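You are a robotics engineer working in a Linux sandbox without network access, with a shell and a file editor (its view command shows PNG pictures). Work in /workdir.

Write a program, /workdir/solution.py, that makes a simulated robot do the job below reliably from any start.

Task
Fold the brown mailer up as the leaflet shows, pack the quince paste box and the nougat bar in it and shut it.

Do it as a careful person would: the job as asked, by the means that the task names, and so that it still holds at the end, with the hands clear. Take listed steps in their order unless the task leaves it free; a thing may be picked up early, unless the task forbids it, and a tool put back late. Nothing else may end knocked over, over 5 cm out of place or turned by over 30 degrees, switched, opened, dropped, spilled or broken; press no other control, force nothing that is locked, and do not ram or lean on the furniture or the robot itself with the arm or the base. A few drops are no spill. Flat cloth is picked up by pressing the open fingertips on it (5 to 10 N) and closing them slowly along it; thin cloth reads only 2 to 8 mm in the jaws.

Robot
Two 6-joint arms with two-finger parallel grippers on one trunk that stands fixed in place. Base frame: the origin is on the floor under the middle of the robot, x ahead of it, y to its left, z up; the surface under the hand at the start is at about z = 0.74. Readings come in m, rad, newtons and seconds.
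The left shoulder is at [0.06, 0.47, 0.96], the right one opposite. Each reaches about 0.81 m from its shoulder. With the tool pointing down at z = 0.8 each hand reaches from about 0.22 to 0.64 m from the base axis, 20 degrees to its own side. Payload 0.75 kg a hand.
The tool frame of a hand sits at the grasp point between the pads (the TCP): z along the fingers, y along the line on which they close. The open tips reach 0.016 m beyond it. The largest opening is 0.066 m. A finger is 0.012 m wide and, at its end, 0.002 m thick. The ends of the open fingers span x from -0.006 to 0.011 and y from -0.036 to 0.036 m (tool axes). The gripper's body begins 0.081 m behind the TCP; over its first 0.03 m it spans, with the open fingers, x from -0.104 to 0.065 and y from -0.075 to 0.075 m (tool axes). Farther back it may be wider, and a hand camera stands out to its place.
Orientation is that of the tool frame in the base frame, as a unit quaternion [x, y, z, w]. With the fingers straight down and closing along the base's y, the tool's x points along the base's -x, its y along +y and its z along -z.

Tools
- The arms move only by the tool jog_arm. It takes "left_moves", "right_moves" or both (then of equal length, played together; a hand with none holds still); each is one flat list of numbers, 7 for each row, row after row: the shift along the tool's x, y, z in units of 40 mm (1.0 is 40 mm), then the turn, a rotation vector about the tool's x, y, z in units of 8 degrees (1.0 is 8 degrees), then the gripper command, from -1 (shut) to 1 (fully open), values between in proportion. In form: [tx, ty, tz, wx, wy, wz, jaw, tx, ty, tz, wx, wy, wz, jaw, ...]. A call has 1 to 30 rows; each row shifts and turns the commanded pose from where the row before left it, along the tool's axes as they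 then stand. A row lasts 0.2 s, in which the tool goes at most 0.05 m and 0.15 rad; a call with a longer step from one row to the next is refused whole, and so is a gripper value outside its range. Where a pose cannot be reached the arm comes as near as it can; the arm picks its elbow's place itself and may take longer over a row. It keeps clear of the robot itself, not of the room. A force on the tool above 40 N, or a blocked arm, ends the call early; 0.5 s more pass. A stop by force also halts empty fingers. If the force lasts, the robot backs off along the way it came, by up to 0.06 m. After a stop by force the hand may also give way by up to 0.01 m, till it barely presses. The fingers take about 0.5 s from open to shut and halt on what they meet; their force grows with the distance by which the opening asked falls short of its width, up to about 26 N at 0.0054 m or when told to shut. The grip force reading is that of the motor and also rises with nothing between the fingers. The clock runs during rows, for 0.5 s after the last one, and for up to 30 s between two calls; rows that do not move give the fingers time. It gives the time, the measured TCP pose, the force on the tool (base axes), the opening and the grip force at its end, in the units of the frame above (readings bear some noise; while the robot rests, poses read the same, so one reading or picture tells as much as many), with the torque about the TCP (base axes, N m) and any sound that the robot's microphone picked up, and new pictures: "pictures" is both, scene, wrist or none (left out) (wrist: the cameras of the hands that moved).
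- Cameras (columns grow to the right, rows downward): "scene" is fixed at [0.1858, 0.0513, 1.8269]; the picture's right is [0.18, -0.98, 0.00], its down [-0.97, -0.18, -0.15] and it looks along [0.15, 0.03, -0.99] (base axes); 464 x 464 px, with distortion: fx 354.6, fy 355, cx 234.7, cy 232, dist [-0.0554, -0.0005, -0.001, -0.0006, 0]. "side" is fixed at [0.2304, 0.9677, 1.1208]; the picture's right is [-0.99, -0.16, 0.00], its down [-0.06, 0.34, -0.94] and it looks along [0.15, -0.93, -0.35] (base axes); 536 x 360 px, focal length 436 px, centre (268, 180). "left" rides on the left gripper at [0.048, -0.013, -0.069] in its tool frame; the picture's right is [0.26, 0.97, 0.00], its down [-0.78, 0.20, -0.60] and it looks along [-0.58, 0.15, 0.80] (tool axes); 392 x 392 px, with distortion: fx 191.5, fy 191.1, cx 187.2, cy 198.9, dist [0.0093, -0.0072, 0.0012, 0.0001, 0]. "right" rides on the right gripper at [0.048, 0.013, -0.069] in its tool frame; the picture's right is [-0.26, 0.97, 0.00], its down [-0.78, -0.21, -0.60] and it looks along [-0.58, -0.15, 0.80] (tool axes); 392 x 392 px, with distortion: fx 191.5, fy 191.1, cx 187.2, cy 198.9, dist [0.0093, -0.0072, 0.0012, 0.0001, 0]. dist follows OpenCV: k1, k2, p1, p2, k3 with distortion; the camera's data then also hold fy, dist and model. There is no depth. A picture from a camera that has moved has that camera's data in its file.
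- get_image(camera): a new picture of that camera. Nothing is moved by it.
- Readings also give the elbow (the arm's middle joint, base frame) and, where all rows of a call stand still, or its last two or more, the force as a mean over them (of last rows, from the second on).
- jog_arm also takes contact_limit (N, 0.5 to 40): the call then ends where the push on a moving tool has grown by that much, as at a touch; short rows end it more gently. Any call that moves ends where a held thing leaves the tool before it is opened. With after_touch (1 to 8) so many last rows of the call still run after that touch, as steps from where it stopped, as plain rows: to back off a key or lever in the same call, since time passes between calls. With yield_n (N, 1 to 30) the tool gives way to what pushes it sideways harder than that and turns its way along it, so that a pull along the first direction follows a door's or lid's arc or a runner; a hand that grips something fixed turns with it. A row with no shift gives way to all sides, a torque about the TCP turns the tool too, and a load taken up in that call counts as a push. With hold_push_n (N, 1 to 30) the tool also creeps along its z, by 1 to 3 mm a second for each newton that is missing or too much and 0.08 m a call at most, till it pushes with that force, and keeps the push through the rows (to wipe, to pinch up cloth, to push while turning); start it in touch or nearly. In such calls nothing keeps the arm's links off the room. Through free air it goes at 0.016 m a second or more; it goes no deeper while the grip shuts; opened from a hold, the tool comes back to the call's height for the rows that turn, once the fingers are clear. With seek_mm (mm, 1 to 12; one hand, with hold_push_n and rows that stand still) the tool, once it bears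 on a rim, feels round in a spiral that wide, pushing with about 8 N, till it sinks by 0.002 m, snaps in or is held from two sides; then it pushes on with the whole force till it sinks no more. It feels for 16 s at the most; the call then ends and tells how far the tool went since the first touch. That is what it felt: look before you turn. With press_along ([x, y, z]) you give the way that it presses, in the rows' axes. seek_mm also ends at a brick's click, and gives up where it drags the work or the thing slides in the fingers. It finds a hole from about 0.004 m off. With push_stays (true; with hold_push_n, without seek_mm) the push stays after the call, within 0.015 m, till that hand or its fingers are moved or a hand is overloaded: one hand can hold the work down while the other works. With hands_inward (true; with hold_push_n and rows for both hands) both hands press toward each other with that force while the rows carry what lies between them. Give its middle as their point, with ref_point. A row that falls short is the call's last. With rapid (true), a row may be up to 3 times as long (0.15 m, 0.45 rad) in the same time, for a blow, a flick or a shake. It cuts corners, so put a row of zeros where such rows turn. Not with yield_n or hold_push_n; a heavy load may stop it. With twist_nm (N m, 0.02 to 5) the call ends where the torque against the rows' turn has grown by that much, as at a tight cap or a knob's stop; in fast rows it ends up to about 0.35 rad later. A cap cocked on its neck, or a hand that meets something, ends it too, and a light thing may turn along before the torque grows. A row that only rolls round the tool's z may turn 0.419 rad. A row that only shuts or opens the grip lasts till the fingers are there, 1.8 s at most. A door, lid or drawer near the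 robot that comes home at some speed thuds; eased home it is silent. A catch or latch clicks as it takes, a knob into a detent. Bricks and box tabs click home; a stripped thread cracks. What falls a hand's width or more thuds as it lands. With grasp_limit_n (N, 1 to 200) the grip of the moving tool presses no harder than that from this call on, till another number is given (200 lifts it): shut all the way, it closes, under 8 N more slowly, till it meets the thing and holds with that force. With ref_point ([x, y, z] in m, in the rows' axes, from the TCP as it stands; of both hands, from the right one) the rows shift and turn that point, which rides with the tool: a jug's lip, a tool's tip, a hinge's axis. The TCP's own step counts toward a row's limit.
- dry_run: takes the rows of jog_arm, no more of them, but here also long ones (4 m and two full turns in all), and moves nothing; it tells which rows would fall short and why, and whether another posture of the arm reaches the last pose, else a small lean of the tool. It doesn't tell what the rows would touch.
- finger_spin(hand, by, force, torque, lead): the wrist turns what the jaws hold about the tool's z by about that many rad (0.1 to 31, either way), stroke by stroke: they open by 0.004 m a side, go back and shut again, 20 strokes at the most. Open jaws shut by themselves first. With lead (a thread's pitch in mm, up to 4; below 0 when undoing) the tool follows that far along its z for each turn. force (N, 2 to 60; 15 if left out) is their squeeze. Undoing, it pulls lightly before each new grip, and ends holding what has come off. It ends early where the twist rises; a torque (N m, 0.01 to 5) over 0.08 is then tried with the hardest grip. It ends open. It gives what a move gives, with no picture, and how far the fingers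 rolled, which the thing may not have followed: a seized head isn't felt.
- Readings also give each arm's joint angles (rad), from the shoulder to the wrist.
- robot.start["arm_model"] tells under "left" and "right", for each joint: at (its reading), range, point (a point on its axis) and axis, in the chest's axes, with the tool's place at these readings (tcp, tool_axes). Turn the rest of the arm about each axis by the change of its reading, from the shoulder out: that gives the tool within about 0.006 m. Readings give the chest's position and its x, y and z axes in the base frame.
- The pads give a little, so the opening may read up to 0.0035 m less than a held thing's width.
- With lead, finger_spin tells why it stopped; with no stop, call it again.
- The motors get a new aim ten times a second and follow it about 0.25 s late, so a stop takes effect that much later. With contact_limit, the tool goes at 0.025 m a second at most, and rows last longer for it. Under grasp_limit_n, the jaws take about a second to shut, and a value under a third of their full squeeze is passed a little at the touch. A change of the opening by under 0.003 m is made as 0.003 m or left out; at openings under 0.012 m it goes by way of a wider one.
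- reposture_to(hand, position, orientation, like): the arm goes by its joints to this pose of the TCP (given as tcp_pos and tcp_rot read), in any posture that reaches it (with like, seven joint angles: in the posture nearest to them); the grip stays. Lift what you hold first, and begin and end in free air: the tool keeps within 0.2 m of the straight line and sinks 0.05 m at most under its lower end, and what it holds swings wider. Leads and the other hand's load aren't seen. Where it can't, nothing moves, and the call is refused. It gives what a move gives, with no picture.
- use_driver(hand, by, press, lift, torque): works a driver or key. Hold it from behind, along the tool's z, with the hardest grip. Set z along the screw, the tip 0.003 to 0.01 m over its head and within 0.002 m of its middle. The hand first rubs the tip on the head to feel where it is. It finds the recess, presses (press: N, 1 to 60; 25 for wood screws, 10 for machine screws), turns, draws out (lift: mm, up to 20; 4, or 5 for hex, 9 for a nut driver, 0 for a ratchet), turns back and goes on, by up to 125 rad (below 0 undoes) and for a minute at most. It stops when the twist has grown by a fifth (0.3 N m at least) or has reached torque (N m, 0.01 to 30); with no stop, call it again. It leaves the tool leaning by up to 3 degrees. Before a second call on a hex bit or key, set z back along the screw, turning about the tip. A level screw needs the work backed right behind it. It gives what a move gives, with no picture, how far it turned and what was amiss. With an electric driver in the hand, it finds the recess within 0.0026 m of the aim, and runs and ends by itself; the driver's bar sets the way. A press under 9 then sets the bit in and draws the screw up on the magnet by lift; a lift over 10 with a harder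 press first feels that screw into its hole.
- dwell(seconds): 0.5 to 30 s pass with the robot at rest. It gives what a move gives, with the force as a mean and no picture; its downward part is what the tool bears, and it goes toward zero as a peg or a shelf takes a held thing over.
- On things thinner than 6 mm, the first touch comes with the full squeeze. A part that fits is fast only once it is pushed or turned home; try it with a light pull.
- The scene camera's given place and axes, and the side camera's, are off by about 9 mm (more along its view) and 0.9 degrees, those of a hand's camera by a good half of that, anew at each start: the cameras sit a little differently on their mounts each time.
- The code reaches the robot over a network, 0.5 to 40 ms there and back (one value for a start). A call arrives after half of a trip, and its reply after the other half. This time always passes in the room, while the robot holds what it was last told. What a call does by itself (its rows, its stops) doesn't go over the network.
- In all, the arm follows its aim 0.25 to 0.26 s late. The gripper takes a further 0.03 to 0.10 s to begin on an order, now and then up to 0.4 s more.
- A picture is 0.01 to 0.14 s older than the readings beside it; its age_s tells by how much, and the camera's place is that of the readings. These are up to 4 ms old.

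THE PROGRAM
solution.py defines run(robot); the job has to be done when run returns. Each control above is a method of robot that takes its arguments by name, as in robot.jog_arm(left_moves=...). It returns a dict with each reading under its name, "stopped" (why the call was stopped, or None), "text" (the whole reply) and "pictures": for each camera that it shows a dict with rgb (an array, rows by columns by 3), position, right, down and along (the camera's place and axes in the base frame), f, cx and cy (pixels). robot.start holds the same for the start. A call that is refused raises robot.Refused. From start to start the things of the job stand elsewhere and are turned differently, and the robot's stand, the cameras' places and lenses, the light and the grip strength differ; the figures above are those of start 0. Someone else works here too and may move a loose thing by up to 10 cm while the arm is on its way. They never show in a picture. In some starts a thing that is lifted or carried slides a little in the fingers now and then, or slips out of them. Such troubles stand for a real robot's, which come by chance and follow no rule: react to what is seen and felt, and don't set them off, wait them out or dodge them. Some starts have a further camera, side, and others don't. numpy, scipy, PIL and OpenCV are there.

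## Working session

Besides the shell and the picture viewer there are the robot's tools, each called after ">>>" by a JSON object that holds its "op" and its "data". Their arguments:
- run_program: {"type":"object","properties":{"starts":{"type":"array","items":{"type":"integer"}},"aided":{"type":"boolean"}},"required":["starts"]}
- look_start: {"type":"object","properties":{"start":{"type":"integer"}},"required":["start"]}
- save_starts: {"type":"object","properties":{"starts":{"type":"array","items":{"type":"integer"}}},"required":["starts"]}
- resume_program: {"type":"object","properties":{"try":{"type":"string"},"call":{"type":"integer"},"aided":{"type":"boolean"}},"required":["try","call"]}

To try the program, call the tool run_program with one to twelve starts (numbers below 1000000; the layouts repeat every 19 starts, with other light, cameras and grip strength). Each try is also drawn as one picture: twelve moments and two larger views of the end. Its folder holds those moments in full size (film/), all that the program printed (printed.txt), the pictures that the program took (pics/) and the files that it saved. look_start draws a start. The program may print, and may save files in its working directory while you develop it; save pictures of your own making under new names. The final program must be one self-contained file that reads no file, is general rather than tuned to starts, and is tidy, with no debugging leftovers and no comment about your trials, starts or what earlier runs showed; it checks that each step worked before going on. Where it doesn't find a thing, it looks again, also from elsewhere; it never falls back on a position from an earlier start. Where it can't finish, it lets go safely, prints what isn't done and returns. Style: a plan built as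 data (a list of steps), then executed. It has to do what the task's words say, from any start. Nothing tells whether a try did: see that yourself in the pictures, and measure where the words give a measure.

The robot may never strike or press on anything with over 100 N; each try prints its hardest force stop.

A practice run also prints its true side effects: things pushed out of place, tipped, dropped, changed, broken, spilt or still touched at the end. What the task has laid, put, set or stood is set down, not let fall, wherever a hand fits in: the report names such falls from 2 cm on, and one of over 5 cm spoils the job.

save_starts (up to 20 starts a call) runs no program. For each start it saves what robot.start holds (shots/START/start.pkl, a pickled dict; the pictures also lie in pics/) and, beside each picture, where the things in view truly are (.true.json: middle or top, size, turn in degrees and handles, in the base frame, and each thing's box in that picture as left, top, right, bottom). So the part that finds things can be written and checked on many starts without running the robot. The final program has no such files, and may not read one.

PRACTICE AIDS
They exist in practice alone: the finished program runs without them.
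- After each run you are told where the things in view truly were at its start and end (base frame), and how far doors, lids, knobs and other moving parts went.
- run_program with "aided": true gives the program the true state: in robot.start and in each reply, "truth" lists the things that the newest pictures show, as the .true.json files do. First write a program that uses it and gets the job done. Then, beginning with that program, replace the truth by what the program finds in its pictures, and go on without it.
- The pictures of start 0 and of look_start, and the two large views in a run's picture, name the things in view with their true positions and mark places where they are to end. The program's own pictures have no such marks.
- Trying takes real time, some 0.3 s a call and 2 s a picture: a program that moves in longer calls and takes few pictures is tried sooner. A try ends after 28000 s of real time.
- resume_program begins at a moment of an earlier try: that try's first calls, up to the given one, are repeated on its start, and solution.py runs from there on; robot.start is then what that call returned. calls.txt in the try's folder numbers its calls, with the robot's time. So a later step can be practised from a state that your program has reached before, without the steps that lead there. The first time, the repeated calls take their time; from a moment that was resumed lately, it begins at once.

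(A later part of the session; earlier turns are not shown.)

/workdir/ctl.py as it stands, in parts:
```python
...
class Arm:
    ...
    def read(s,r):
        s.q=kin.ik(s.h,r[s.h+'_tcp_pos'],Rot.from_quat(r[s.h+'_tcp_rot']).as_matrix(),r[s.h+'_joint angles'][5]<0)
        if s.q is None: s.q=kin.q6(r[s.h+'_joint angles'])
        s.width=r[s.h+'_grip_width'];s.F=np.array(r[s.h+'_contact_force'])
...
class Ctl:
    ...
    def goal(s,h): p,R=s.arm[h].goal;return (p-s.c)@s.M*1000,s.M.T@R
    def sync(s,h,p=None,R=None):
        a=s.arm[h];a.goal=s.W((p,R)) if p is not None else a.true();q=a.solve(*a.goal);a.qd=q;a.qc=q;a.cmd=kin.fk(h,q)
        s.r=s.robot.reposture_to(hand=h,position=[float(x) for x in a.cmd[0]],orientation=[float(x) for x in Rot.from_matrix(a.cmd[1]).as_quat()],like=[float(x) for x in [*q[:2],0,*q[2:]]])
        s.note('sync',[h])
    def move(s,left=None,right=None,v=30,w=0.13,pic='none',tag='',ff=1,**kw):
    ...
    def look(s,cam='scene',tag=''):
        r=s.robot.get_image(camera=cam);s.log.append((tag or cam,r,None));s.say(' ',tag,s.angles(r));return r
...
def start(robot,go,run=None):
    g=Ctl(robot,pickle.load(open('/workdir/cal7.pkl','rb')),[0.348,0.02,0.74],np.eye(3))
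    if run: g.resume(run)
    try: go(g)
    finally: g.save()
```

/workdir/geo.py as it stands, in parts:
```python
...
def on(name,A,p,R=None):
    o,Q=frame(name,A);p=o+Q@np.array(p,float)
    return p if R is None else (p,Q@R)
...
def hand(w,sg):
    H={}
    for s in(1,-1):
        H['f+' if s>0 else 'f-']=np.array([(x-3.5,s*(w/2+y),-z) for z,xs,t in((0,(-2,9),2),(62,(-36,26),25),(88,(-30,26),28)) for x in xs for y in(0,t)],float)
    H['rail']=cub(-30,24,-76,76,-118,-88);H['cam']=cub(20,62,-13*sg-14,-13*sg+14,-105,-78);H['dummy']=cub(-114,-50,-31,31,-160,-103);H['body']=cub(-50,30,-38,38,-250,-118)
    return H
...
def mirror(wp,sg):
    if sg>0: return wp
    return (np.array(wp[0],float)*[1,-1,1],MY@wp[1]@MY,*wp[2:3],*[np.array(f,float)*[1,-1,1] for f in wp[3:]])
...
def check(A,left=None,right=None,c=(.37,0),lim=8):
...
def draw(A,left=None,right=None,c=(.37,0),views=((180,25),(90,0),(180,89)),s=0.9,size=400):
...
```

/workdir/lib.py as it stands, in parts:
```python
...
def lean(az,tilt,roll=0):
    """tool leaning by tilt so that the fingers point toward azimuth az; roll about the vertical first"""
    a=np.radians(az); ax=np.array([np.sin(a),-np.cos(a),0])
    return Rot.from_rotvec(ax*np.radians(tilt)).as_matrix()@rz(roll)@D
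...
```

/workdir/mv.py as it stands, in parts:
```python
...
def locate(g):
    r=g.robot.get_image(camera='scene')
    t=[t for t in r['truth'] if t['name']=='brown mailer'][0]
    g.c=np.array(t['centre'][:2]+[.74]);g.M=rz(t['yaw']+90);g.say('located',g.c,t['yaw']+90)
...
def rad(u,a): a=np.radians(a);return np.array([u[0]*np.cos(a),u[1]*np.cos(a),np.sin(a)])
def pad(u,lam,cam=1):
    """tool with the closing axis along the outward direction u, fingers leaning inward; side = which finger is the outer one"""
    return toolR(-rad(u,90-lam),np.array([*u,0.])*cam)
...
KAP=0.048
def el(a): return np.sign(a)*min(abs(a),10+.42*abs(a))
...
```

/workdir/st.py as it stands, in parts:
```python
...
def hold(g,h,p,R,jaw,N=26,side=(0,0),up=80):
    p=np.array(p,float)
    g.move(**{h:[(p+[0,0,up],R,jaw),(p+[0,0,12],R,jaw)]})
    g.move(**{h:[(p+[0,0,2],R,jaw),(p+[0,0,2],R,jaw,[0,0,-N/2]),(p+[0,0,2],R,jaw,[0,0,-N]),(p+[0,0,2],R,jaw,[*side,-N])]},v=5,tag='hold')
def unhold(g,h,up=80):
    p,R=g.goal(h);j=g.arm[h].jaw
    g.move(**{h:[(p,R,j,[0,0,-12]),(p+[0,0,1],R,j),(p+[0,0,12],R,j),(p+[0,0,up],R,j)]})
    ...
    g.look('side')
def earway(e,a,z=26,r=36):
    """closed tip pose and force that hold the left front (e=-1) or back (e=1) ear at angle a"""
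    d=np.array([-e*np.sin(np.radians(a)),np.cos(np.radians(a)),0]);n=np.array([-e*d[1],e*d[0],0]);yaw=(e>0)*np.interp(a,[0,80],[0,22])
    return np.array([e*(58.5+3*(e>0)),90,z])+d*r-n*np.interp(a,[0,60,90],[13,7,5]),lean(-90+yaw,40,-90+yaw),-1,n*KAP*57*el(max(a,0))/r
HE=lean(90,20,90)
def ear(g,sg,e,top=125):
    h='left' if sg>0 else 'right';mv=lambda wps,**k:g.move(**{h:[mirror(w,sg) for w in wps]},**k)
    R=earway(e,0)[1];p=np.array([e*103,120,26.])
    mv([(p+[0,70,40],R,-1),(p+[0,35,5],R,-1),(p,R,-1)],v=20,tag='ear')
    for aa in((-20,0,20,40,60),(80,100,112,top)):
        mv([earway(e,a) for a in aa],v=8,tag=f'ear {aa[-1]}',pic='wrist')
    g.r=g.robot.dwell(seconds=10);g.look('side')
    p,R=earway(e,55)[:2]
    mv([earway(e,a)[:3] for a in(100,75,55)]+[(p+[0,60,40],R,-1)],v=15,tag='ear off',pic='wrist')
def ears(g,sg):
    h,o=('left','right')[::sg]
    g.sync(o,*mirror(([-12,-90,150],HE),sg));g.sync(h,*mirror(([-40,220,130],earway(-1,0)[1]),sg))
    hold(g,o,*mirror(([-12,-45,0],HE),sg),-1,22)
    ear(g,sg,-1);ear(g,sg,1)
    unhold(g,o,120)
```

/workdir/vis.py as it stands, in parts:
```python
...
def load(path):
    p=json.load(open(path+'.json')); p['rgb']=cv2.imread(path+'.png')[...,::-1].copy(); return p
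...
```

>>> {"op": "resume_program", "data": {"try": "027_start7", "call": 71, "aided": true}}

```text
start 7: the program crashed; ended at 204 s after 19 calls; force stops 0; side effects: none; picture: runs/028_start7/film.png
truly, at the start (base frame, m): brown mailer middle [0.348, 0.02, 0.741], turned -90.0 degrees; quince paste box middle [0.379, -0.353, 0.749], turned -91.0 degrees; brown mailer inside top [0.352, 0.02, 0.743], turned -90.0 degrees; nougat bar middle [0.384, 0.422, 0.749], turned 41.0 degrees; brown mailer left inner wall middle [0.348, 0.214, 0.741], turned to 0.0 degrees (shut 90.0, open 0.0); brown mailer left wall top middle [0.348, 0.18, 0.741], turned to 0.0 degrees (shut 90.0, open 0.0); brown mailer left back ear middle [0.435, 0.135, 0.741], turned to 0.0 degrees (shut 90.0, open 0.0); brown mailer left outer wall middle [0.348, 0.145, 0.741], turned to -0.0 degrees (shut 90.0, open 0.0); brown mailer left lid wing middle [0.523, 0.125, 0.741], turned to 0.0 degrees (shut 90.0, open 0.0); brown mailer left front ear middle [0.261, 0.135, 0.741], turned to -0.0 degrees (shut 90.0, open 0.0); brown mailer back wall middle [0.436, 0.02, 0.741], turned to -0.0 degrees (shut 90.0, open 0.0); brown mailer right front ear middle [0.261, -0.095, 0.741], turned to -0.0 degrees (shut 90.0, open 0.0); brown mailer right outer wall middle [0.348, -0.105, 0.741], turned to -0.0 degrees (shut 90.0, open 0.0); brown mailer lid middle [0.522, 0.02, 0.741], turned to -0.0 degrees (shut 90.0, open 0.0); brown mailer right wall top middle [0.348, -0.14, 0.741], turned to 0.0 degrees (shut 90.0, open 0.0); brown mailer front wall middle [0.26, 0.02, 0.741], turned to 0.0 degrees (shut 90.0, open 0.0)
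truly, at the end (base frame, m): brown mailer middle [0.444, 0.028, 0.741], turned -146.0 degrees; quince paste box middle [0.379, -0.353, 0.749], turned -91.0 degrees; brown mailer inside top [0.446, 0.025, 0.743], turned -146.0 degrees; nougat bar middle [0.384, 0.422, 0.749], turned 41.0 degrees; brown mailer front wall middle [0.413, 0.076, 0.773], turned to 89.2 degrees (shut 90.0, open 0.0); brown mailer left front ear middle [0.512, 0.132, 0.772], turned to 19.8 degrees (shut 90.0, open 0.0); brown mailer right front ear middle [0.314, 0.018, 0.772], turned to -15.2 degrees (shut 90.0, open 0.0); brown mailer right lid wing middle [0.427, -0.136, 0.824], turned to -1.0 degrees (shut 90.0, open 0.0); brown mailer right back ear middle [0.387, -0.093, 0.769], turned to -7.2 degrees (shut 90.0, open 0.0); brown mailer left outer wall middle [0.548, 0.098, 0.742], turned to 0.0 degrees (shut 90.0, open 0.0); brown mailer right outer wall middle [0.34, -0.041, 0.741], turned to -0.0 degrees (shut 90.0, open 0.0); brown mailer lid middle [0.514, -0.077, 0.825], turned to -46.0 degrees (shut 90.0, open 0.0); brown mailer back wall middle [0.481, -0.027, 0.771], turned to 71.2 degrees (shut 90.0, open 0.0); brown mailer right wall top middle [0.311, -0.06, 0.742], turned to 0.8 degrees (shut 90.0, open 0.0); brown mailer left wall top middle [0.577, 0.117, 0.742], turned to 0.9 degrees (shut 90.0, open 0.0); brown mailer right inner wall middle [0.282, -0.079, 0.742], turned to 0.6 degrees (shut 90.0, open 0.0)
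truly, parts that move: brown mailer left inner wall turns from 90 (shut) to 0 (open) degrees: 0 at the start, 0 to 1 on the way, 1 at the end; brown mailer left wall top turns from 90 (shut) to 0 (open) degrees: 0 at the start, -0.1 to 4.1 on the way, 0.9 at the end; brown mailer left back ear turns from 90 (shut) to 0 (open) degrees: 0 at the start, -19.8 to 0.1 on the way, -7.9 at the end; brown mailer left outer wall turns from 90 (shut) to 0 (open) degrees: -0 at the start, -5.2 to 0.9 on the way, 0 at the end; brown mailer left lid wing turns from 90 (shut) to 0 (open) degrees: 0 at the start, 0 to 46.5 on the way, 10.1 at the end; brown mailer left front ear turns from 90 (shut) to 0 (open) degrees: -0 at the start, -40.5 to 45.8 on the way, 19.8 at the end; brown mailer back wall turns from 90 (shut) to 0 (open) degrees: -0 at the start, -0.1 to 144.9 on the way, 71.2 at the end; brown mailer right front ear turns from 90 (shut) to 0 (open) degrees: -0 at the start, -40.5 to 0.1 on the way, -15.2 at the end
Traceback (most recent call last):
  File "solution.py", line 3, in run
    def run(robot): start(robot,go,'027_start7')
                    ~~~~~^^^^^^^^^^^^^^^^^^^^^^^
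  File "/workdir/ctl.py", line 102, in start
    try: go(g)
         ~~^^^
  File "solution.py", line 6, in go
    ears(g,1);locate(g);ears(g,-1);locate(g);g.look('side')
                        ~~~~^^^^^^
  File "/workdir/st.py", line 107, in ears
    g.sync(o,*mirror(([-12,-90,150],HE),sg));g.sync(h,*mirror(([-40,220,130],earway(-1,0)[1]),sg))
    ~~~~~~^^^^^^^^^^^^^^^^^^^^^^^^^^^^^^^^^^
  File "/workdir/ctl.py", line 55, in sync
    a=s.arm[h];a.goal=s.W((p,R)) if p is not None else a.true();q=a.solve(*a.goal);a.qd=q;a.qc=q;a.cmd=kin.fk(h,q)
                                                                  ~~~~~~~^^^^^^^^^
  File "/workdir/ctl.py", line 25, in solve
    if q is None or kin.margin(q-s.x[6:12])<0.01: raise ValueError(f'{s.h} cannot reach {p} {q}')
                                                  ^^^^^^^^^^^^^^^^^^^^^^^^^^^^^^^^^^^^^^^^^^^^^^^
ValueError: left cannot reach [0.512 0.088 0.89 ] None
```

```bash
cd /workdir && grep -v '^[0-9]*  [LR]\[' runs/028_start7/out.txt | cut -c1-150
```

```text
153 resumed after open L[139, 167, 113] e[0.1, 0.6, 1.7] F[5, -2, -5] R[-22, -200, 152] e[1.0, -1.6, 2.0] F[1, 2, 0] | M[31, -2, 0] y-1 t0 L=-43 LBE=-
located [0.379 0.018 0.74 ] -1.0
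155 sync R[-16, -94, 144] e[-4.3, -4.2, -6.5] F[-4, -4, 0] | M[0, 0, 0] y-1 t0 FW=89 L=-43 LBE=-8 LLW=10 RBE=-8 RFE=-20
157 sync L[-41, 221, 120] e[-1.2, 1.2, -9.9] F[5, -1, -2] | M[0, 0, 0] y-1 t0 BW=79 FW=89 L=-43 LFE=-20 RBE=-8 RFE=-20
160 hold R[-13, -44, 4] e[-1.2, 0.5, 1.5] F[2, 2, 25] | M[1, 2, 0] y-1 t0 BW=78 FW=89 L=-43 LFE=-20 RBE=-8 RFE=-20
163 ear L[-103, 121, 26] e[0.2, 0.8, 0.1] F[-3, 4, 3] | M[0, 2, 0] y-1 t0 BW=78 FW=89 L=-43 LFE=-20 RBE=-8 RFE=-20
165 ear 60 L[-35, 114, 25] e[-4.5, 0.3, -1.2] F[-11, 10, 5] | M[4, 0, 2] y-3 t1 BW=78 FW=104 LBE=-8 LFE=21 LOW=-4 LWT=3 RBE=-8 RFE=-20 ROW=2
167 ear 125 L[-24, 84, 23] e[2.4, 10.9, -3.3] F[-12, 32, 17] | M[15, -7, 3] y-9 t1 BW=78 FW=108 LBE=-8 LFE=21 LOW=-5 LWT=4 RBE=-8 RFE=-20 ROW=2
   M[15, -9, 2] y-10 t1 BW=78 FW=108 LBE=-8 LFE=17 LOW=-4 LWT=3 RBE=-8 RFE=-20 ROW=2
180 ear off L[-43, 164, 63] e[-9.2, -12.8, -3.3] F[6, -11, -8] | M[0, 62, 21] y-17 t10 BW=87 FW=67 LFE=46 LOW=-1 RBE=-8 RFE=-5 RLW=-2 ROW=7 RWT=2
184 ear L[95, 107, 14] e[-8.1, -12.5, -12.3] F[-6, 3, 3] | M[65, 11, 1] y-56 t0 BW=71 FW=92 LBE=-8 LFE=20 LIW=1 RBE=-7 RFE=-15
187 ear 60 L[22, 100, 15] e[-12.3, -13.7, -11.0] F[5, -2, -4] | M[65, 11, 0] y-56 t0 BW=71 FW=89 L=-46 LFE=20 RBE=-7 RFE=-15 RLW=-1
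189 ear 125 L[22, 59, 18] e[-7.5, -14.3, -7.5] F[-3, 3, 4] | M[65, 11, 0] y-56 t0 BW=71 FW=89 L=-46 LFE=20 RBE=-7 RFE=-15 RLW=-1
   M[65, 10, 0] y-56 t0 BW=71 FW=89 L=-46 LFE=20 RBE=-7 RFE=-15 RLW=-1
202 ear off L[28, 165, 54] e[-8.4, -11.8, -11.9] F[4, -3, -3] | M[65, 10, 0] y-56 t0 BW=71 FW=89 L=-46 LFE=20 RBE=-7 RFE=-15 RLW=-1
located [0.444 0.028 0.74 ] -56.0
```

```bash
cd /workdir && python3 - <<'EOF'
import pickle
L=pickle.load(open('runs/028_start7/log.pkl','rb'))
for tag,r,a in L:
    if tag in('ear 125','ear off') and r['clock']<182: print(tag,r['stopped'],[l[:400] for l in r['text'].split('\n') if not l.startswith(('left_','right_','chest','truth'))])
EOF
```

```text
ear 125 None ['clock: 167.4', "left joints allow a turn about the tool's z of: [0.873, -5.061]"]
ear off None ['clock: 180.5', "left joints allow a turn about the tool's z of: [0.873, -5.236]"]
```

```bash
cd /workdir
python3 - <<'EOF'
s=open('st.py').read()
s=s.replace("def earway(e,a,z=26,r=36)","def earway(e,a,z=18,r=40)").replace("HE=lean(90,20,90)","HE=lean(90,8,90)").replace("[13,7,5])","[10,6,5])")
s=s.replace("p=np.array([e*103,120,26.])","p=np.array([e*100,122,18.])")
s=s.replace("([-12,-90,150],HE)","([0,-90,150],HE)").replace("hold(g,o,*mirror(([-12,-45,0],HE),sg),-1,22)","""g.move(**{o:[mirror(([0,-45,90],HE,0),sg)]})
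    hold(g,o,*mirror(([0,-45,0],HE),sg),0,0);p,R=g.goal(o)
    g.move(**{o:[(p+Z*2,R,1)]*2+[(p,R,1,-Z*12),(p,R,1,-Z*24)]},tag='spread')""")
open('st.py','w').write(s)
from st import *
c=(.379,.02)
S=dict(back=79,front=89,lid=-43,wingL=10)
HF=([0,-45,2],HE,1)
print(check(S,earway(-1,125),HF,c));print(check(S,earway(1,125),HF,c))
for e in(-1,1):
  print(check(dict(S,fearL=-20,bearL=-8),([e*100,122,18.],earway(e,0)[1],-1),None,c,12))
  for a in(-20,0,40,80,100,125):
    print(e,a,check(dict(S,**{('fearL' if e<0 else 'bearL'):max(a,-8 if e>0 else -20)}),earway(e,a),None,c))
EOF
```

```text
L:m36 q3=112 q456=[81, 30, -122] f-/fearL=8 R:m20 q3=71 q456=[6, 53, -41] f+/floor=-2 f+/front=-2 f+/table=1 f-/floor=-2 f-/table=1 hands dummy/dummy=4
L:m35 q3=111 q456=[98, 17, -120] R:m20 q3=71 q456=[6, 53, -41] f+/floor=-2 f+/front=-2 f+/table=1 f-/floor=-2 f-/table=1 hands dummy/dummy=-6
L:m28 q3=133 q456=[104, 30, -147] f+/fearL=10
-1 -20 L:m31 q3=130 q456=[99, 30, -144] f+/fearL=-7 f-/fearL=6
-1 0 L:m33 q3=129 q456=[95, 31, -142] f+/fearL=-3
-1 40 L:m40 q3=123 q456=[87, 32, -135] f+/fearL=-1 f-/fearL=4
-1 80 L:m37 q3=116 q456=[82, 32, -127] f+/fearL=-0 f-/fearL=-0
-1 100 L:m36 q3=114 q456=[81, 31, -124] f+/fearL=-1 f-/fearL=-1
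-1 125 L:m36 q3=112 q456=[81, 30, -122] f+/fearL=-1 f-/fearL=-3
L:m26 q3=92 q456=[59, 43, -110] f+/wingL=3 f-/wingL=3
1 -20 L:m28 q3=96 q456=[62, 41, -112] f+/wingL=5 f-/bearL=-2
1 0 L:m30 q3=100 q456=[64, 40, -115] f+/bearL=4 f-/bearL=-7
1 40 L:m35 q3=112 q456=[81, 29, -121] f+/bearL=3 f-/bearL=-6
1 80 L:m37 q3=116 q456=[103, 20, -128] f+/bearL=1 f-/bearL=-1
1 100 L:m37 q3=114 q456=[103, 18, -126] f+/bearL=-1 f-/bearL=-1
1 125 L:m35 q3=111 q456=[98, 17, -120] f+/bearL=-2 f-/bearL=-2
```

```bash
cd /workdir && sed -i 's/HE=lean(90,8,90)/HE=lean(90,8,-90)/' st.py && python3 - <<'EOF'
from st import *
c=(.379,.02)
S=dict(back=79,front=89,lid=-43,wingL=10)
HF=([0,-45,2],HE,1)
print(check(S,earway(-1,125),HF,c));print(check(S,earway(1,125),HF,c))
EOF
```

```text
L:m36 q3=112 q456=[81, 30, -122] f-/fearL=8 R:m21 q3=73 q456=[6, 52, 139] f+/floor=-2 f+/back=8 f+/bearR=8 f+/table=1 f-/floor=-2 f-/front=-2 f-/fearR=-2 f-/table=1 hands dummy/cam=44
L:m35 q3=111 q456=[98, 17, -120] R:m21 q3=73 q456=[6, 52, 139] f+/floor=-2 f+/back=8 f+/bearR=8 f+/table=1 f-/floor=-2 f-/front=-2 f-/fearR=-2 f-/table=1 hands f-/cam=61
```

>>> {"op": "resume_program", "data": {"try": "027_start7", "call": 71, "aided": true}}

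```text
start 7: the program ran to its end; ended at 265 s after 42 calls; force stops 0; side effects: none; picture: runs/029_start7/film.png
truly, at the start (base frame, m): brown mailer middle [0.348, 0.02, 0.741], turned -90.0 degrees; quince paste box middle [0.379, -0.353, 0.749], turned -91.0 degrees; brown mailer inside top [0.352, 0.02, 0.743], turned -90.0 degrees; nougat bar middle [0.384, 0.422, 0.749], turned 41.0 degrees; brown mailer left inner wall middle [0.348, 0.214, 0.741], turned to 0.0 degrees (shut 90.0, open 0.0); brown mailer left wall top middle [0.348, 0.18, 0.741], turned to 0.0 degrees (shut 90.0, open 0.0); brown mailer left back ear middle [0.435, 0.135, 0.741], turned to 0.0 degrees (shut 90.0, open 0.0); brown mailer left outer wall middle [0.348, 0.145, 0.741], turned to -0.0 degrees (shut 90.0, open 0.0); brown mailer left lid wing middle [0.523, 0.125, 0.741], turned to 0.0 degrees (shut 90.0, open 0.0); brown mailer left front ear middle [0.261, 0.135, 0.741], turned to -0.0 degrees (shut 90.0, open 0.0); brown mailer back wall middle [0.436, 0.02, 0.741], turned to -0.0 degrees (shut 90.0, open 0.0); brown mailer right front ear middle [0.261, -0.095, 0.741], turned to -0.0 degrees (shut 90.0, open 0.0); brown mailer right outer wall middle [0.348, -0.105, 0.741], turned to -0.0 degrees (shut 90.0, open 0.0); brown mailer lid middle [0.522, 0.02, 0.741], turned to -0.0 degrees (shut 90.0, open 0.0); brown mailer right wall top middle [0.348, -0.14, 0.741], turned to 0.0 degrees (shut 90.0, open 0.0); brown mailer front wall middle [0.26, 0.02, 0.741], turned to 0.0 degrees (shut 90.0, open 0.0)
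truly, at the end (base frame, m): brown mailer middle [0.391, 0.019, 0.741], turned -91.0 degrees; quince paste box middle [0.379, -0.353, 0.749], turned -91.0 degrees; brown mailer inside top [0.395, 0.019, 0.743], turned -91.0 degrees; nougat bar middle [0.384, 0.422, 0.749], turned 41.0 degrees; brown mailer right inner wall middle [0.389, -0.175, 0.742], turned to -0.0 degrees (shut 90.0, open 0.0); brown mailer right wall top middle [0.389, -0.141, 0.742], turned to 0.0 degrees (shut 90.0, open 0.0); brown mailer right outer wall middle [0.39, -0.106, 0.742], turned to 0.1 degrees (shut 90.0, open 0.0); brown mailer right back ear middle [0.431, -0.077, 0.777], turned to 76.1 degrees (shut 90.0, open 0.0); brown mailer left front ear middle [0.351, 0.113, 0.777], turned to 81.5 degrees (shut 90.0, open 0.0); brown mailer right front ear middle [0.349, -0.075, 0.777], turned to 80.7 degrees (shut 90.0, open 0.0); brown mailer left back ear middle [0.433, 0.114, 0.777], turned to 76.5 degrees (shut 90.0, open 0.0); brown mailer right lid wing middle [0.511, -0.088, 0.831], turned to 0.3 degrees (shut 90.0, open 0.0); brown mailer front wall middle [0.326, 0.02, 0.771], turned to 73.5 degrees (shut 90.0, open 0.0); brown mailer back wall middle [0.456, 0.018, 0.772], turned to 74.1 degrees (shut 90.0, open 0.0); brown mailer left lid wing middle [0.511, 0.123, 0.834], turned to 10.5 degrees (shut 90.0, open 0.0); brown mailer lid middle [0.512, 0.018, 0.83], turned to -43.2 degrees (shut 90.0, open 0.0)
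truly, parts that move: brown mailer left inner wall turns from 90 (shut) to 0 (open) degrees: 0 at the start, 0 to 0 on the way, -0 at the end; brown mailer left wall top turns from 90 (shut) to 0 (open) degrees: 0 at the start, 0 to 0.6 on the way, 0.5 at the end; brown mailer left back ear turns from 90 (shut) to 0 (open) degrees: 0 at the start, -7.9 to 129.8 on the way, 76.5 at the end; brown mailer left outer wall turns from 90 (shut) to 0 (open) degrees: -0 at the start, -0 to 0.4 on the way, 0.1 at the end; brown mailer left lid wing turns from 90 (shut) to 0 (open) degrees: 0 at the start, 0 to 10.5 on the way, 10.5 at the end; brown mailer left front ear turns from 90 (shut) to 0 (open) degrees: -0 at the start, -19.8 to 137.7 on the way, 81.5 at the end; brown mailer back wall turns from 90 (shut) to 0 (open) degrees: -0 at the start, -0 to 93 on the way, 74.1 at the end; brown mailer right front ear turns from 90 (shut) to 0 (open) degrees: -0 at the start, -19.8 to 136.2 on the way, 80.7 at the end
```

```bash
cd /workdir && grep -v '^[0-9]*  [LR]\[' runs/029_start7/out.txt | cut -c1-150
```

```text
153 resumed after open L[139, 167, 113] e[0.1, 0.6, 1.7] F[5, -2, -5] R[-22, -200, 152] e[1.0, -1.6, 2.0] F[1, 2, 0] | M[31, -2, 0] y-1 t0 L=-43 LBE=-
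located [0.379 0.018 0.74 ] -1.0
158 sync R[-2, -94, 143] e[-2.0, -3.9, -6.8] F[-6, -6, -1] | M[0, 0, 0] y-1 t0 FW=89 L=-43 LBE=-8 LLW=10 RBE=-8 RFE=-20
159 sync L[-41, 221, 120] e[-1.3, 0.8, -10.0] F[5, -1, -2] | M[0, 0, 0] y-1 t0 BW=79 FW=89 L=-43 LFE=-20 RBE=-8 RFE=-20
163 hold R[-1, -45, 3] e[-1.2, -0.5, 0.8] F[-3, -5, 7] | M[0, 1, 0] y-1 t0 BW=79 FW=89 L=-43 LFE=-20 RBE=-8 RFE=-20
165 spread R[-3, -45, 3] e[-3.1, 0.4, 0.5] F[2, 6, 30] | M[7, 2, 0] y-1 t0 BW=77 FW=78 L=-43 LFE=-20 RBE=-8 RFE=-20
167 ear L[-99, 123, 17] e[0.7, 0.9, -0.6] F[-3, 3, 3] | M[7, 2, 0] y-1 t0 BW=77 FW=78 LFE=-20 RBE=-8 RFE=-20
170 ear 60 L[-27, 114, 18] e[-0.1, -1.5, 0.4] F[-5, 5, 2] | M[7, 2, 0] y-1 t0 BW=77 FW=78 LBE=-8 LFE=58 RBE=-8 RFE=-20
172 ear 125 L[-25, 68, 18] e[-2.5, -3.3, 0.2] F[-3, 4, 3] | M[7, 2, 0] y-1 t0 BW=77 FW=78 LBE=-8 LFE=137 RBE=-8 RFE=-20
   M[6, 2, 0] y-1 t0 BW=77 FW=78 LBE=-8 LFE=138 RBE=-8 RFE=-20
185 ear off L[-30, 177, 58] e[-0.5, -0.8, 0.4] F[4, -3, -3] | M[6, 2, 0] y-1 t0 BW=77 FW=78 LBE=-8 LFE=82 RBE=-8 RFE=-20
188 ear L[100, 122, 18] e[-0.2, -0.4, -0.2] F[-5, 3, 2] | M[6, 2, 0] y-1 t0 BW=77 FW=78 LBE=-8 LFE=82 LLW=10 RBE=-8 RFE=-20
191 ear 60 L[37, 117, 23] e[6.6, 2.0, 4.7] F[10, -1, -2] | M[6, 2, 0] y0 t0 BW=93 FW=78 LBE=51 LFE=82 LLW=10 RBE=-8 RFE=-20
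193 ear 125 L[28, 68, 20] e[1.7, -2.9, 2.4] F[-4, 5, 3] | M[6, 2, 0] y0 t0 BW=74 FW=78 LBE=127 LFE=82 LLW=10 RBE=-8 RFE=-20
   M[6, 1, 0] y0 t0 BW=74 FW=78 LBE=130 LFE=82 LLW=10 RBE=-8 RFE=-20
206 ear off L[31, 178, 58] e[-1.3, -0.1, -0.5] F[4, -2, -3] | M[6, 1, 0] y0 t0 BW=74 FW=78 LBE=77 LFE=82 LLW=10 RBE=-8 RFE=-20
located [0.384 0.019 0.74 ] 0.0
212 sync L[-2, 94, 143] e[-2.5, 3.8, -6.8] F[-4, 5, -1] | M0 BW=74 FW=77 L=-43 LBE=77 LFE=82 LLW=10 RBE=-8 RFE=-20
216 sync R[-43, -220, 118] e[-3.2, -0.4, -12.0] F[6, 3, -2] | M0 BW=74 FW=77 L=-43 LBE=77 LFE=82 LLW=10 RFE=-20
220 hold L[-1, 45, 2] e[-0.9, -0.4, 0.4] F[1, 0, 6] | M[1, 0, 0] y0 t0 BW=74 FW=77 L=-43 LBE=77 LFE=82 LLW=10 RFE=-20
222 spread L[-4, 45, 2] e[-4.4, -0.1, -0.1] F[1, -3, 30] | M[7, -1, 0] y-1 t0 BW=73 FW=74 L=-43 LBE=76 LFE=82 LLW=10 RFE=-20
224 ear R[-100, -123, 18] e[0.2, -0.9, 0.2] F[-4, -4, 3] | M[7, -1, 0] y-1 t0 BW=73 FW=74 L=-43 LBE=76 LFE=82 RFE=-20
227 ear 60 R[-26, -115, 18] e[1.2, 0.1, 0.4] F[-5, -4, 2] | M[7, -1, 0] y-1 t0 BW=73 FW=74 LBE=76 LFE=82 RBE=-8 RFE=59
229 ear 125 R[-27, -68, 19] e[-3.7, 3.2, 0.6] F[-3, -5, 3] | M[7, -1, 0] y-1 t0 BW=73 FW=74 LBE=76 LFE=82 RBE=-8 RFE=136
   M[7, -1, 0] y-1 t0 BW=73 FW=74 LBE=76 LFE=82 RBE=-8 RFE=136
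242 ear off R[-30, -178, 57] e[-0.4, 0.4, -0.9] F[4, 3, -3] | M[7, -1, 0] y-1 t0 BW=73 FW=74 LBE=76 LFE=82 RBE=-8 RFE=81
245 ear R[100, -123, 19] e[0.1, -0.8, 0.8] F[-6, -4, 3] | M[7, -1, 0] y-1 t0 BW=73 FW=74 LBE=76 LFE=82 RBE=-8 RFE=81
248 ear 60 R[30, -114, 19] e[-0.2, 0.8, 1.1] F[6, 2, -4] | M[7, -1, 0] y-1 t0 BW=92 FW=74 LBE=76 LFE=82 RBE=60 RFE=81
250 ear 125 R[28, -69, 21] e[2.0, 1.9, 3.4] F[-3, -5, 4] | M[7, -1, 0] y-1 t0 BW=74 FW=74 LBE=76 LFE=82 RBE=126 RFE=81
   M[7, -1, 0] y-1 t0 BW=74 FW=74 LBE=76 LFE=82 RBE=129 RFE=81
263 ear off R[33, -179, 57] e[0.5, -0.4, -0.7] F[4, 3, -4] | M[7, -1, 0] y-1 t0 BW=74 FW=74 LBE=76 LFE=82 RBE=76 RFE=81
located [0.391 0.019 0.74 ] -1.0
   M[0, 0, 0] y-1 t0 BW=74 FW=74 L=-43 LBE=76 LFE=82 LLW=10 RBE=76 RFE=81
```

```bash
cd /workdir
python3 - <<'EOF'
s=open('geo.py').read()
s=s.replace("((0,(-2,9),2),(62,(-36,26),25),(88,(-30,26),28))","((0,(-2,9),2),(62,(-36,26),35),(75,(-33,26),41),(88,(-30,26),41))")
open('geo.py','w').write(s)
EOF
cat >> st.py <<'EOF'
def chain(root,mid): return dict(outerL=root,topL=mid/2,innerL=mid/2)
def rollway(root,mid,lam,w,rho=40,x=0):
    """hand pose whose inner fingertip bears on the inner wall's outer face"""
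    S=chain(root,mid);R=pad((0,1),lam);eps=90-lam+28;phi=root+mid
    end=on('innerL',S,[x,221.6,0])
    B=end-rad((0,1),max(phi,eps))*(62-rho)
    if B[2]<3: B=end-rad((0,1),eps)*(end[2]-3)/np.sin(np.radians(eps))
    B=B+R[:,1]*2*(phi<180-lam+20)
    return fin(B,R,-1,w/33-1)[:3]
ROLL=[(0,25,42,0,42),(8,34,42,0,42),(17,41,42,0,42),(28,46,46,0,42),(40,50,52,25,40),(55,55,60,50,38),(70,62,62,52,36),(80,74,48,50,35),(88,90,30,47,35),(90,112,12,41,35),(90,135,0,35,36)]
def side1(g,sg):
    h,o=('left','right')[::sg];mv=lambda wps,**k:g.move(**{h:[mirror(w,sg) for w in wps]},**k)
    g.sync(o,*mirror(([0,-70,170],HE),sg));g.sync(h,*mirror(([0,230,150],D),sg))
    hold(g,o,*mirror(([0,-45,0],HE),sg),-.5,26,(0,5*sg))
    u=(0,1);r=62.1;N0,N=7,12;lam=4.5
    f=lambda p,F=(0,0,0),t=0:fin(p,pad(u,lam-t),1,1,F);o=np.array([0,159.5,0.]);U=rad(u,0);e=o+U*r
    mv([f(e+U*10+Z*90),f(e+U*8+Z*12)])
    mv([f(e+U*5+Z*4),f(e+U*5,-2*Z),f(e+U*4-Z,-8*Z),f(e-Z,-4*Z-4*U),f(e-U-Z,-N0*U-4*Z)]+[f(e-U-Z,-N0*U-Z*k) for k in(13,22,22,13,5)],v=3,tag='in',pic='wrist')
    for aa in((0,5),(10,15),(20,25,30),(35,40,45),(50,55,60)):
        mv([f(o+rad(u,a)*(r-1),-rad(u,a)*np.interp(a,[0,20,45,60],[N0,N,N,8])+rad(u,a+90)*KAP*107*el(a/2)/r,np.interp(a,[0,10,30,60],[0,10,10,0])) for a in aa],v=50,tag=f'lift {aa[-1]}',pic='wrist')
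    mv([f(o+rad(u,45)*(r-1)),f(o+rad(u,25)*(r+4)),f(o+rad(u,25)*(r+18)+Z*10),f(e+U*25+Z*70)],v=8,tag='off',pic='wrist')
def side2(g,sg):
    h,o=('left','right')[::sg];mv=lambda wps,**k:g.move(**{h:[mirror(w,sg) for w in wps]},**k)
    p,R,j=rollway(*ROLL[0])
    mv([(p+[0,35,50],R,-1),(p+[0,25,3],R,-1)],tag='ready')
    mv([(p,R,-1)],v=6,tag='under',pic='wrist')
    for s in ROLL[1:]:
        p,R,j=rollway(*s);F=np.array([0,-3,0]) if s[0]>30 else np.zeros(3)
        mv([(p,R,j,F)],v=6,w=.07,tag=f'roll {s}',pic='wrist')
        if s[1] in(62,90,135): g.look('side')
    for w,z in((26,32),(18,28),(12,26),(4,26),(4,26)):
        mv([(*fin([0,94.6,z],D,1,w/33-1)[:3],[0,-3,0])]*2,v=6,tag=f'squeeze {w}',pic='wrist');g.say('   width',g.arm[h].width)
    g.look('side')
    mv([([0,89,26],D,0)]*3+[([0,89,110],D,0)],v=15,tag='open',pic='wrist');g.look('side')
EOF
cat > solution.py <<'EOF'
import sys; sys.path.insert(0,'/workdir')
from st import *
def run(robot): start(robot,go,'029_start7')
def go(g):
    locate(g)
    side1(g,1);side2(g,1)
    unhold(g,'right',120);locate(g)
EOF
tail -2 runs/029_start7/calls.txt; python3 - <<'EOF'
from st import *
c=(.391,.02)
S=dict(back=74,front=74,lid=-43,wingL=10,fearL=82,fearR=82,bearL=76,bearR=76)
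HF=([0,-45,2],HE,-.5)
ims=[]
for s in ROLL:
    A=dict(S,**chain(*s[:2]));w=rollway(*s);print(s,w[0].round(),check(A,w,HF,c).split('R:')[0],check(A,w,HF,c).split('hands')[1])
    ims.append(draw(A,w,None,views=((180,0),),s=1.0,size=500)[60:370,:330])
ims.append(ims[-1]*0)
cv2=__import__('cv2');cv2.imwrite('v/a.png',np.vstack([np.hstack(ims[i:i+4]) for i in(0,4,8)]))
EOF
```

```text
112 265.0 s get_image
113 265.0 s get_image
(0, 25, 42, 0, 42) [  0. 213.   6.] L:m36 q3=120 q456=[76, 42, -51] f+/table=4 f-/innerL=-0 f-/table=6   f-/cam=206
(8, 34, 42, 0, 42) [  0. 203.  31.] L:m40 q3=120 q456=[73, 42, -45] f-/innerL=-0   f-/cam=196
(17, 41, 42, 0, 42) [  0. 188.  52.] L:m43 q3=119 q456=[70, 42, -39] f-/innerL=-0   f-/cam=181
(28, 46, 46, 0, 42) [  0. 167.  72.] L:m44 q3=119 q456=[74, 44, -39] f+/innerL=2 f-/innerL=-0   f-/cam=160
(40, 50, 52, 25, 40) [  0. 155.  73.] L:m42 q3=119 q456=[82, 48, -47] f-/innerL=-0   f-/cam=140
(55, 55, 60, 50, 38) [  0. 133.  70.] L:m37 q3=118 q456=[92, 54, -56] f-/innerL=-0   f-/cam=114
(70, 62, 62, 52, 36) [  0. 106.  68.] L:m35 q3=115 q456=[97, 54, -57] f+/outerL=7 f-/innerL=-0   f-/cam=87
(80, 74, 48, 50, 35) [ 0. 90. 66.] L:m39 q3=111 q456=[80, 40, -35] f+/outerL=4 f-/innerL=-0   f-/cam=66
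(88, 90, 30, 47, 35) [ 0. 79. 60.] L:m39 q3=102 q456=[42, 36, 6] f+/outerL=4 f-/innerL=-0   f-/cam=52
(90, 112, 12, 41, 35) [ 0. 78. 54.] L:m35 q3=89 q456=[12, 48, 37] f+/outerL=3 f+/topL=7 f-/innerL=0   f-/cam=36
(90, 135, 0, 35, 36) [ 0. 80. 45.] L:m30 q3=80 q456=[0, 60, 48] f+/bearL=8 f+/outerL=3 f+/topL=4 f-/innerL=0   rail/cam=19
```

View /workdir/v/a.png

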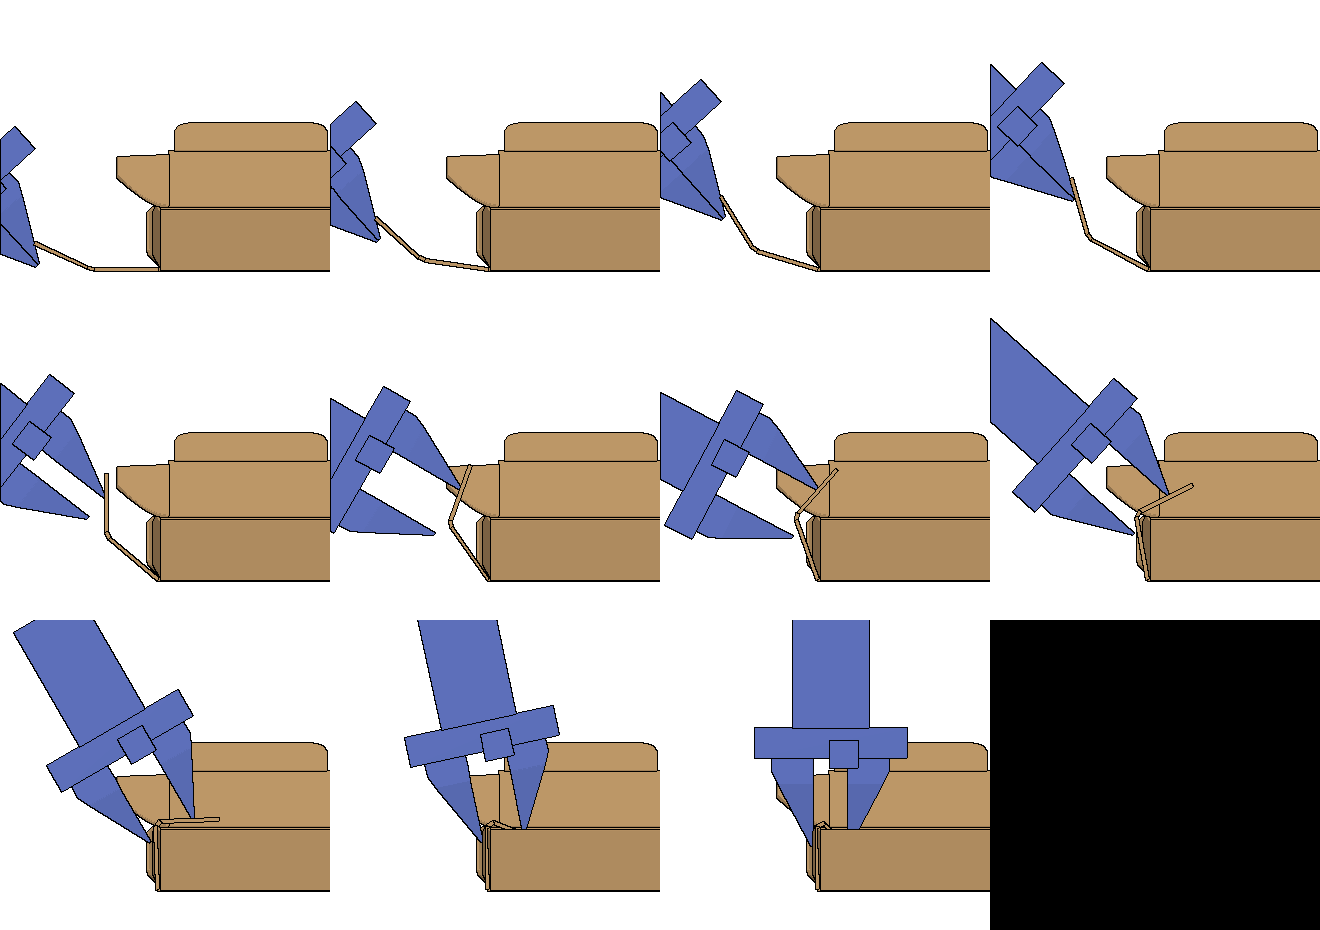

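```bash
cd /workdir && sed -i 's/(70,62,62,52,36),(80,74,48,50,35),(88,90,30,47,35),(90,112,12,41,35),(90,135,0,35,36)/(70,62,62,47,36),(80,74,48,46,35),(88,90,30,44,35),(90,112,12,39,35),(90,135,0,33,36)/; s/hold(g,o,\*mirror((\[0,-45,0\],HE),sg),-.5,26/hold(g,o,*mirror(([0,-52,0],HE),sg),-.5,26/' st.py
```

```text
(no output)
```

>>> {"op": "resume_program", "data": {"try": "029_start7", "call": 113, "aided": true}}

```text
start 7: the program ran to its end; ended at 316 s after 38 calls; force stops 0; side effects: none; picture: runs/030_start7/film.png
truly, at the start (base frame, m): brown mailer middle [0.348, 0.02, 0.741], turned -90.0 degrees; quince paste box middle [0.379, -0.353, 0.749], turned -91.0 degrees; brown mailer inside top [0.352, 0.02, 0.743], turned -90.0 degrees; nougat bar middle [0.384, 0.422, 0.749], turned 41.0 degrees; brown mailer left inner wall middle [0.348, 0.214, 0.741], turned to 0.0 degrees (shut 90.0, open 0.0); brown mailer left wall top middle [0.348, 0.18, 0.741], turned to 0.0 degrees (shut 90.0, open 0.0); brown mailer left back ear middle [0.435, 0.135, 0.741], turned to 0.0 degrees (shut 90.0, open 0.0); brown mailer left outer wall middle [0.348, 0.145, 0.741], turned to -0.0 degrees (shut 90.0, open 0.0); brown mailer left lid wing middle [0.523, 0.125, 0.741], turned to 0.0 degrees (shut 90.0, open 0.0); brown mailer left front ear middle [0.261, 0.135, 0.741], turned to -0.0 degrees (shut 90.0, open 0.0); brown mailer back wall middle [0.436, 0.02, 0.741], turned to -0.0 degrees (shut 90.0, open 0.0); brown mailer right front ear middle [0.261, -0.095, 0.741], turned to -0.0 degrees (shut 90.0, open 0.0); brown mailer right outer wall middle [0.348, -0.105, 0.741], turned to -0.0 degrees (shut 90.0, open 0.0); brown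 mailer lid middle [0.522, 0.02, 0.741], turned to -0.0 degrees (shut 90.0, open 0.0); brown mailer right wall top middle [0.348, -0.14, 0.741], turned to 0.0 degrees (shut 90.0, open 0.0); brown mailer front wall middle [0.26, 0.02, 0.741], turned to 0.0 degrees (shut 90.0, open 0.0)
truly, at the end (base frame, m): brown mailer middle [0.39, 0.018, 0.741], turned -91.0 degrees; quince paste box middle [0.379, -0.353, 0.749], turned -91.0 degrees; brown mailer inside top [0.394, 0.018, 0.743], turned -91.0 degrees; nougat bar middle [0.384, 0.422, 0.749], turned 41.0 degrees; brown mailer left inner wall middle [0.392, 0.13, 0.819], turned to 61.2 degrees (shut 90.0, open 0.0); brown mailer left wall top middle [0.392, 0.151, 0.794], turned to 23.0 degrees (shut 90.0, open 0.0); brown mailer left back ear middle [0.435, 0.113, 0.778], turned to 76.6 degrees (shut 90.0, open 0.0); brown mailer left front ear middle [0.35, 0.112, 0.778], turned to 81.6 degrees (shut 90.0, open 0.0); brown mailer left outer wall middle [0.392, 0.131, 0.766], turned to 51.8 degrees (shut 90.0, open 0.0); brown mailer right front ear middle [0.347, -0.075, 0.778], turned to 80.7 degrees (shut 90.0, open 0.0); brown mailer right back ear middle [0.432, -0.078, 0.778], turned to 76.0 degrees (shut 90.0, open 0.0); brown mailer left lid wing middle [0.515, 0.121, 0.831], turned to 10.5 degrees (shut 90.0, open 0.0); brown mailer back wall middle [0.457, 0.017, 0.772], turned to 71.6 degrees (shut 90.0, open 0.0); brown mailer front wall middle [0.325, 0.019, 0.771], turned to 73.0 degrees (shut 90.0, open 0.0); brown mailer right lid wing middle [0.514, -0.089, 0.828], turned to 0.3 degrees (shut 90.0, open 0.0); brown mailer lid middle [0.515, 0.016, 0.827], turned to -43.2 degrees (shut 90.0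, open 0.0)
truly, parts that move: brown mailer left inner wall turns from 90 (shut) to 0 (open) degrees: 0 at the start, 0 to 110.9 on the way, 61.2 at the end; brown mailer left wall top turns from 90 (shut) to 0 (open) degrees: 0 at the start, 0 to 48.4 on the way, 23 at the end; brown mailer left back ear turns from 90 (shut) to 0 (open) degrees: 0 at the start, -7.9 to 129.8 on the way, 76.6 at the end; brown mailer left outer wall turns from 90 (shut) to 0 (open) degrees: -0 at the start, -0 to 96.1 on the way, 51.8 at the end; brown mailer left lid wing turns from 90 (shut) to 0 (open) degrees: 0 at the start, 0 to 10.5 on the way, 10.5 at the end; brown mailer left front ear turns from 90 (shut) to 0 (open) degrees: -0 at the start, -19.8 to 137.7 on the way, 81.6 at the end; brown mailer back wall turns from 90 (shut) to 0 (open) degrees: -0 at the start, -0 to 93 on the way, 71.6 at the end; brown mailer right front ear turns from 90 (shut) to 0 (open) degrees: -0 at the start, -19.8 to 136.2 on the way, 80.7 at the end
```

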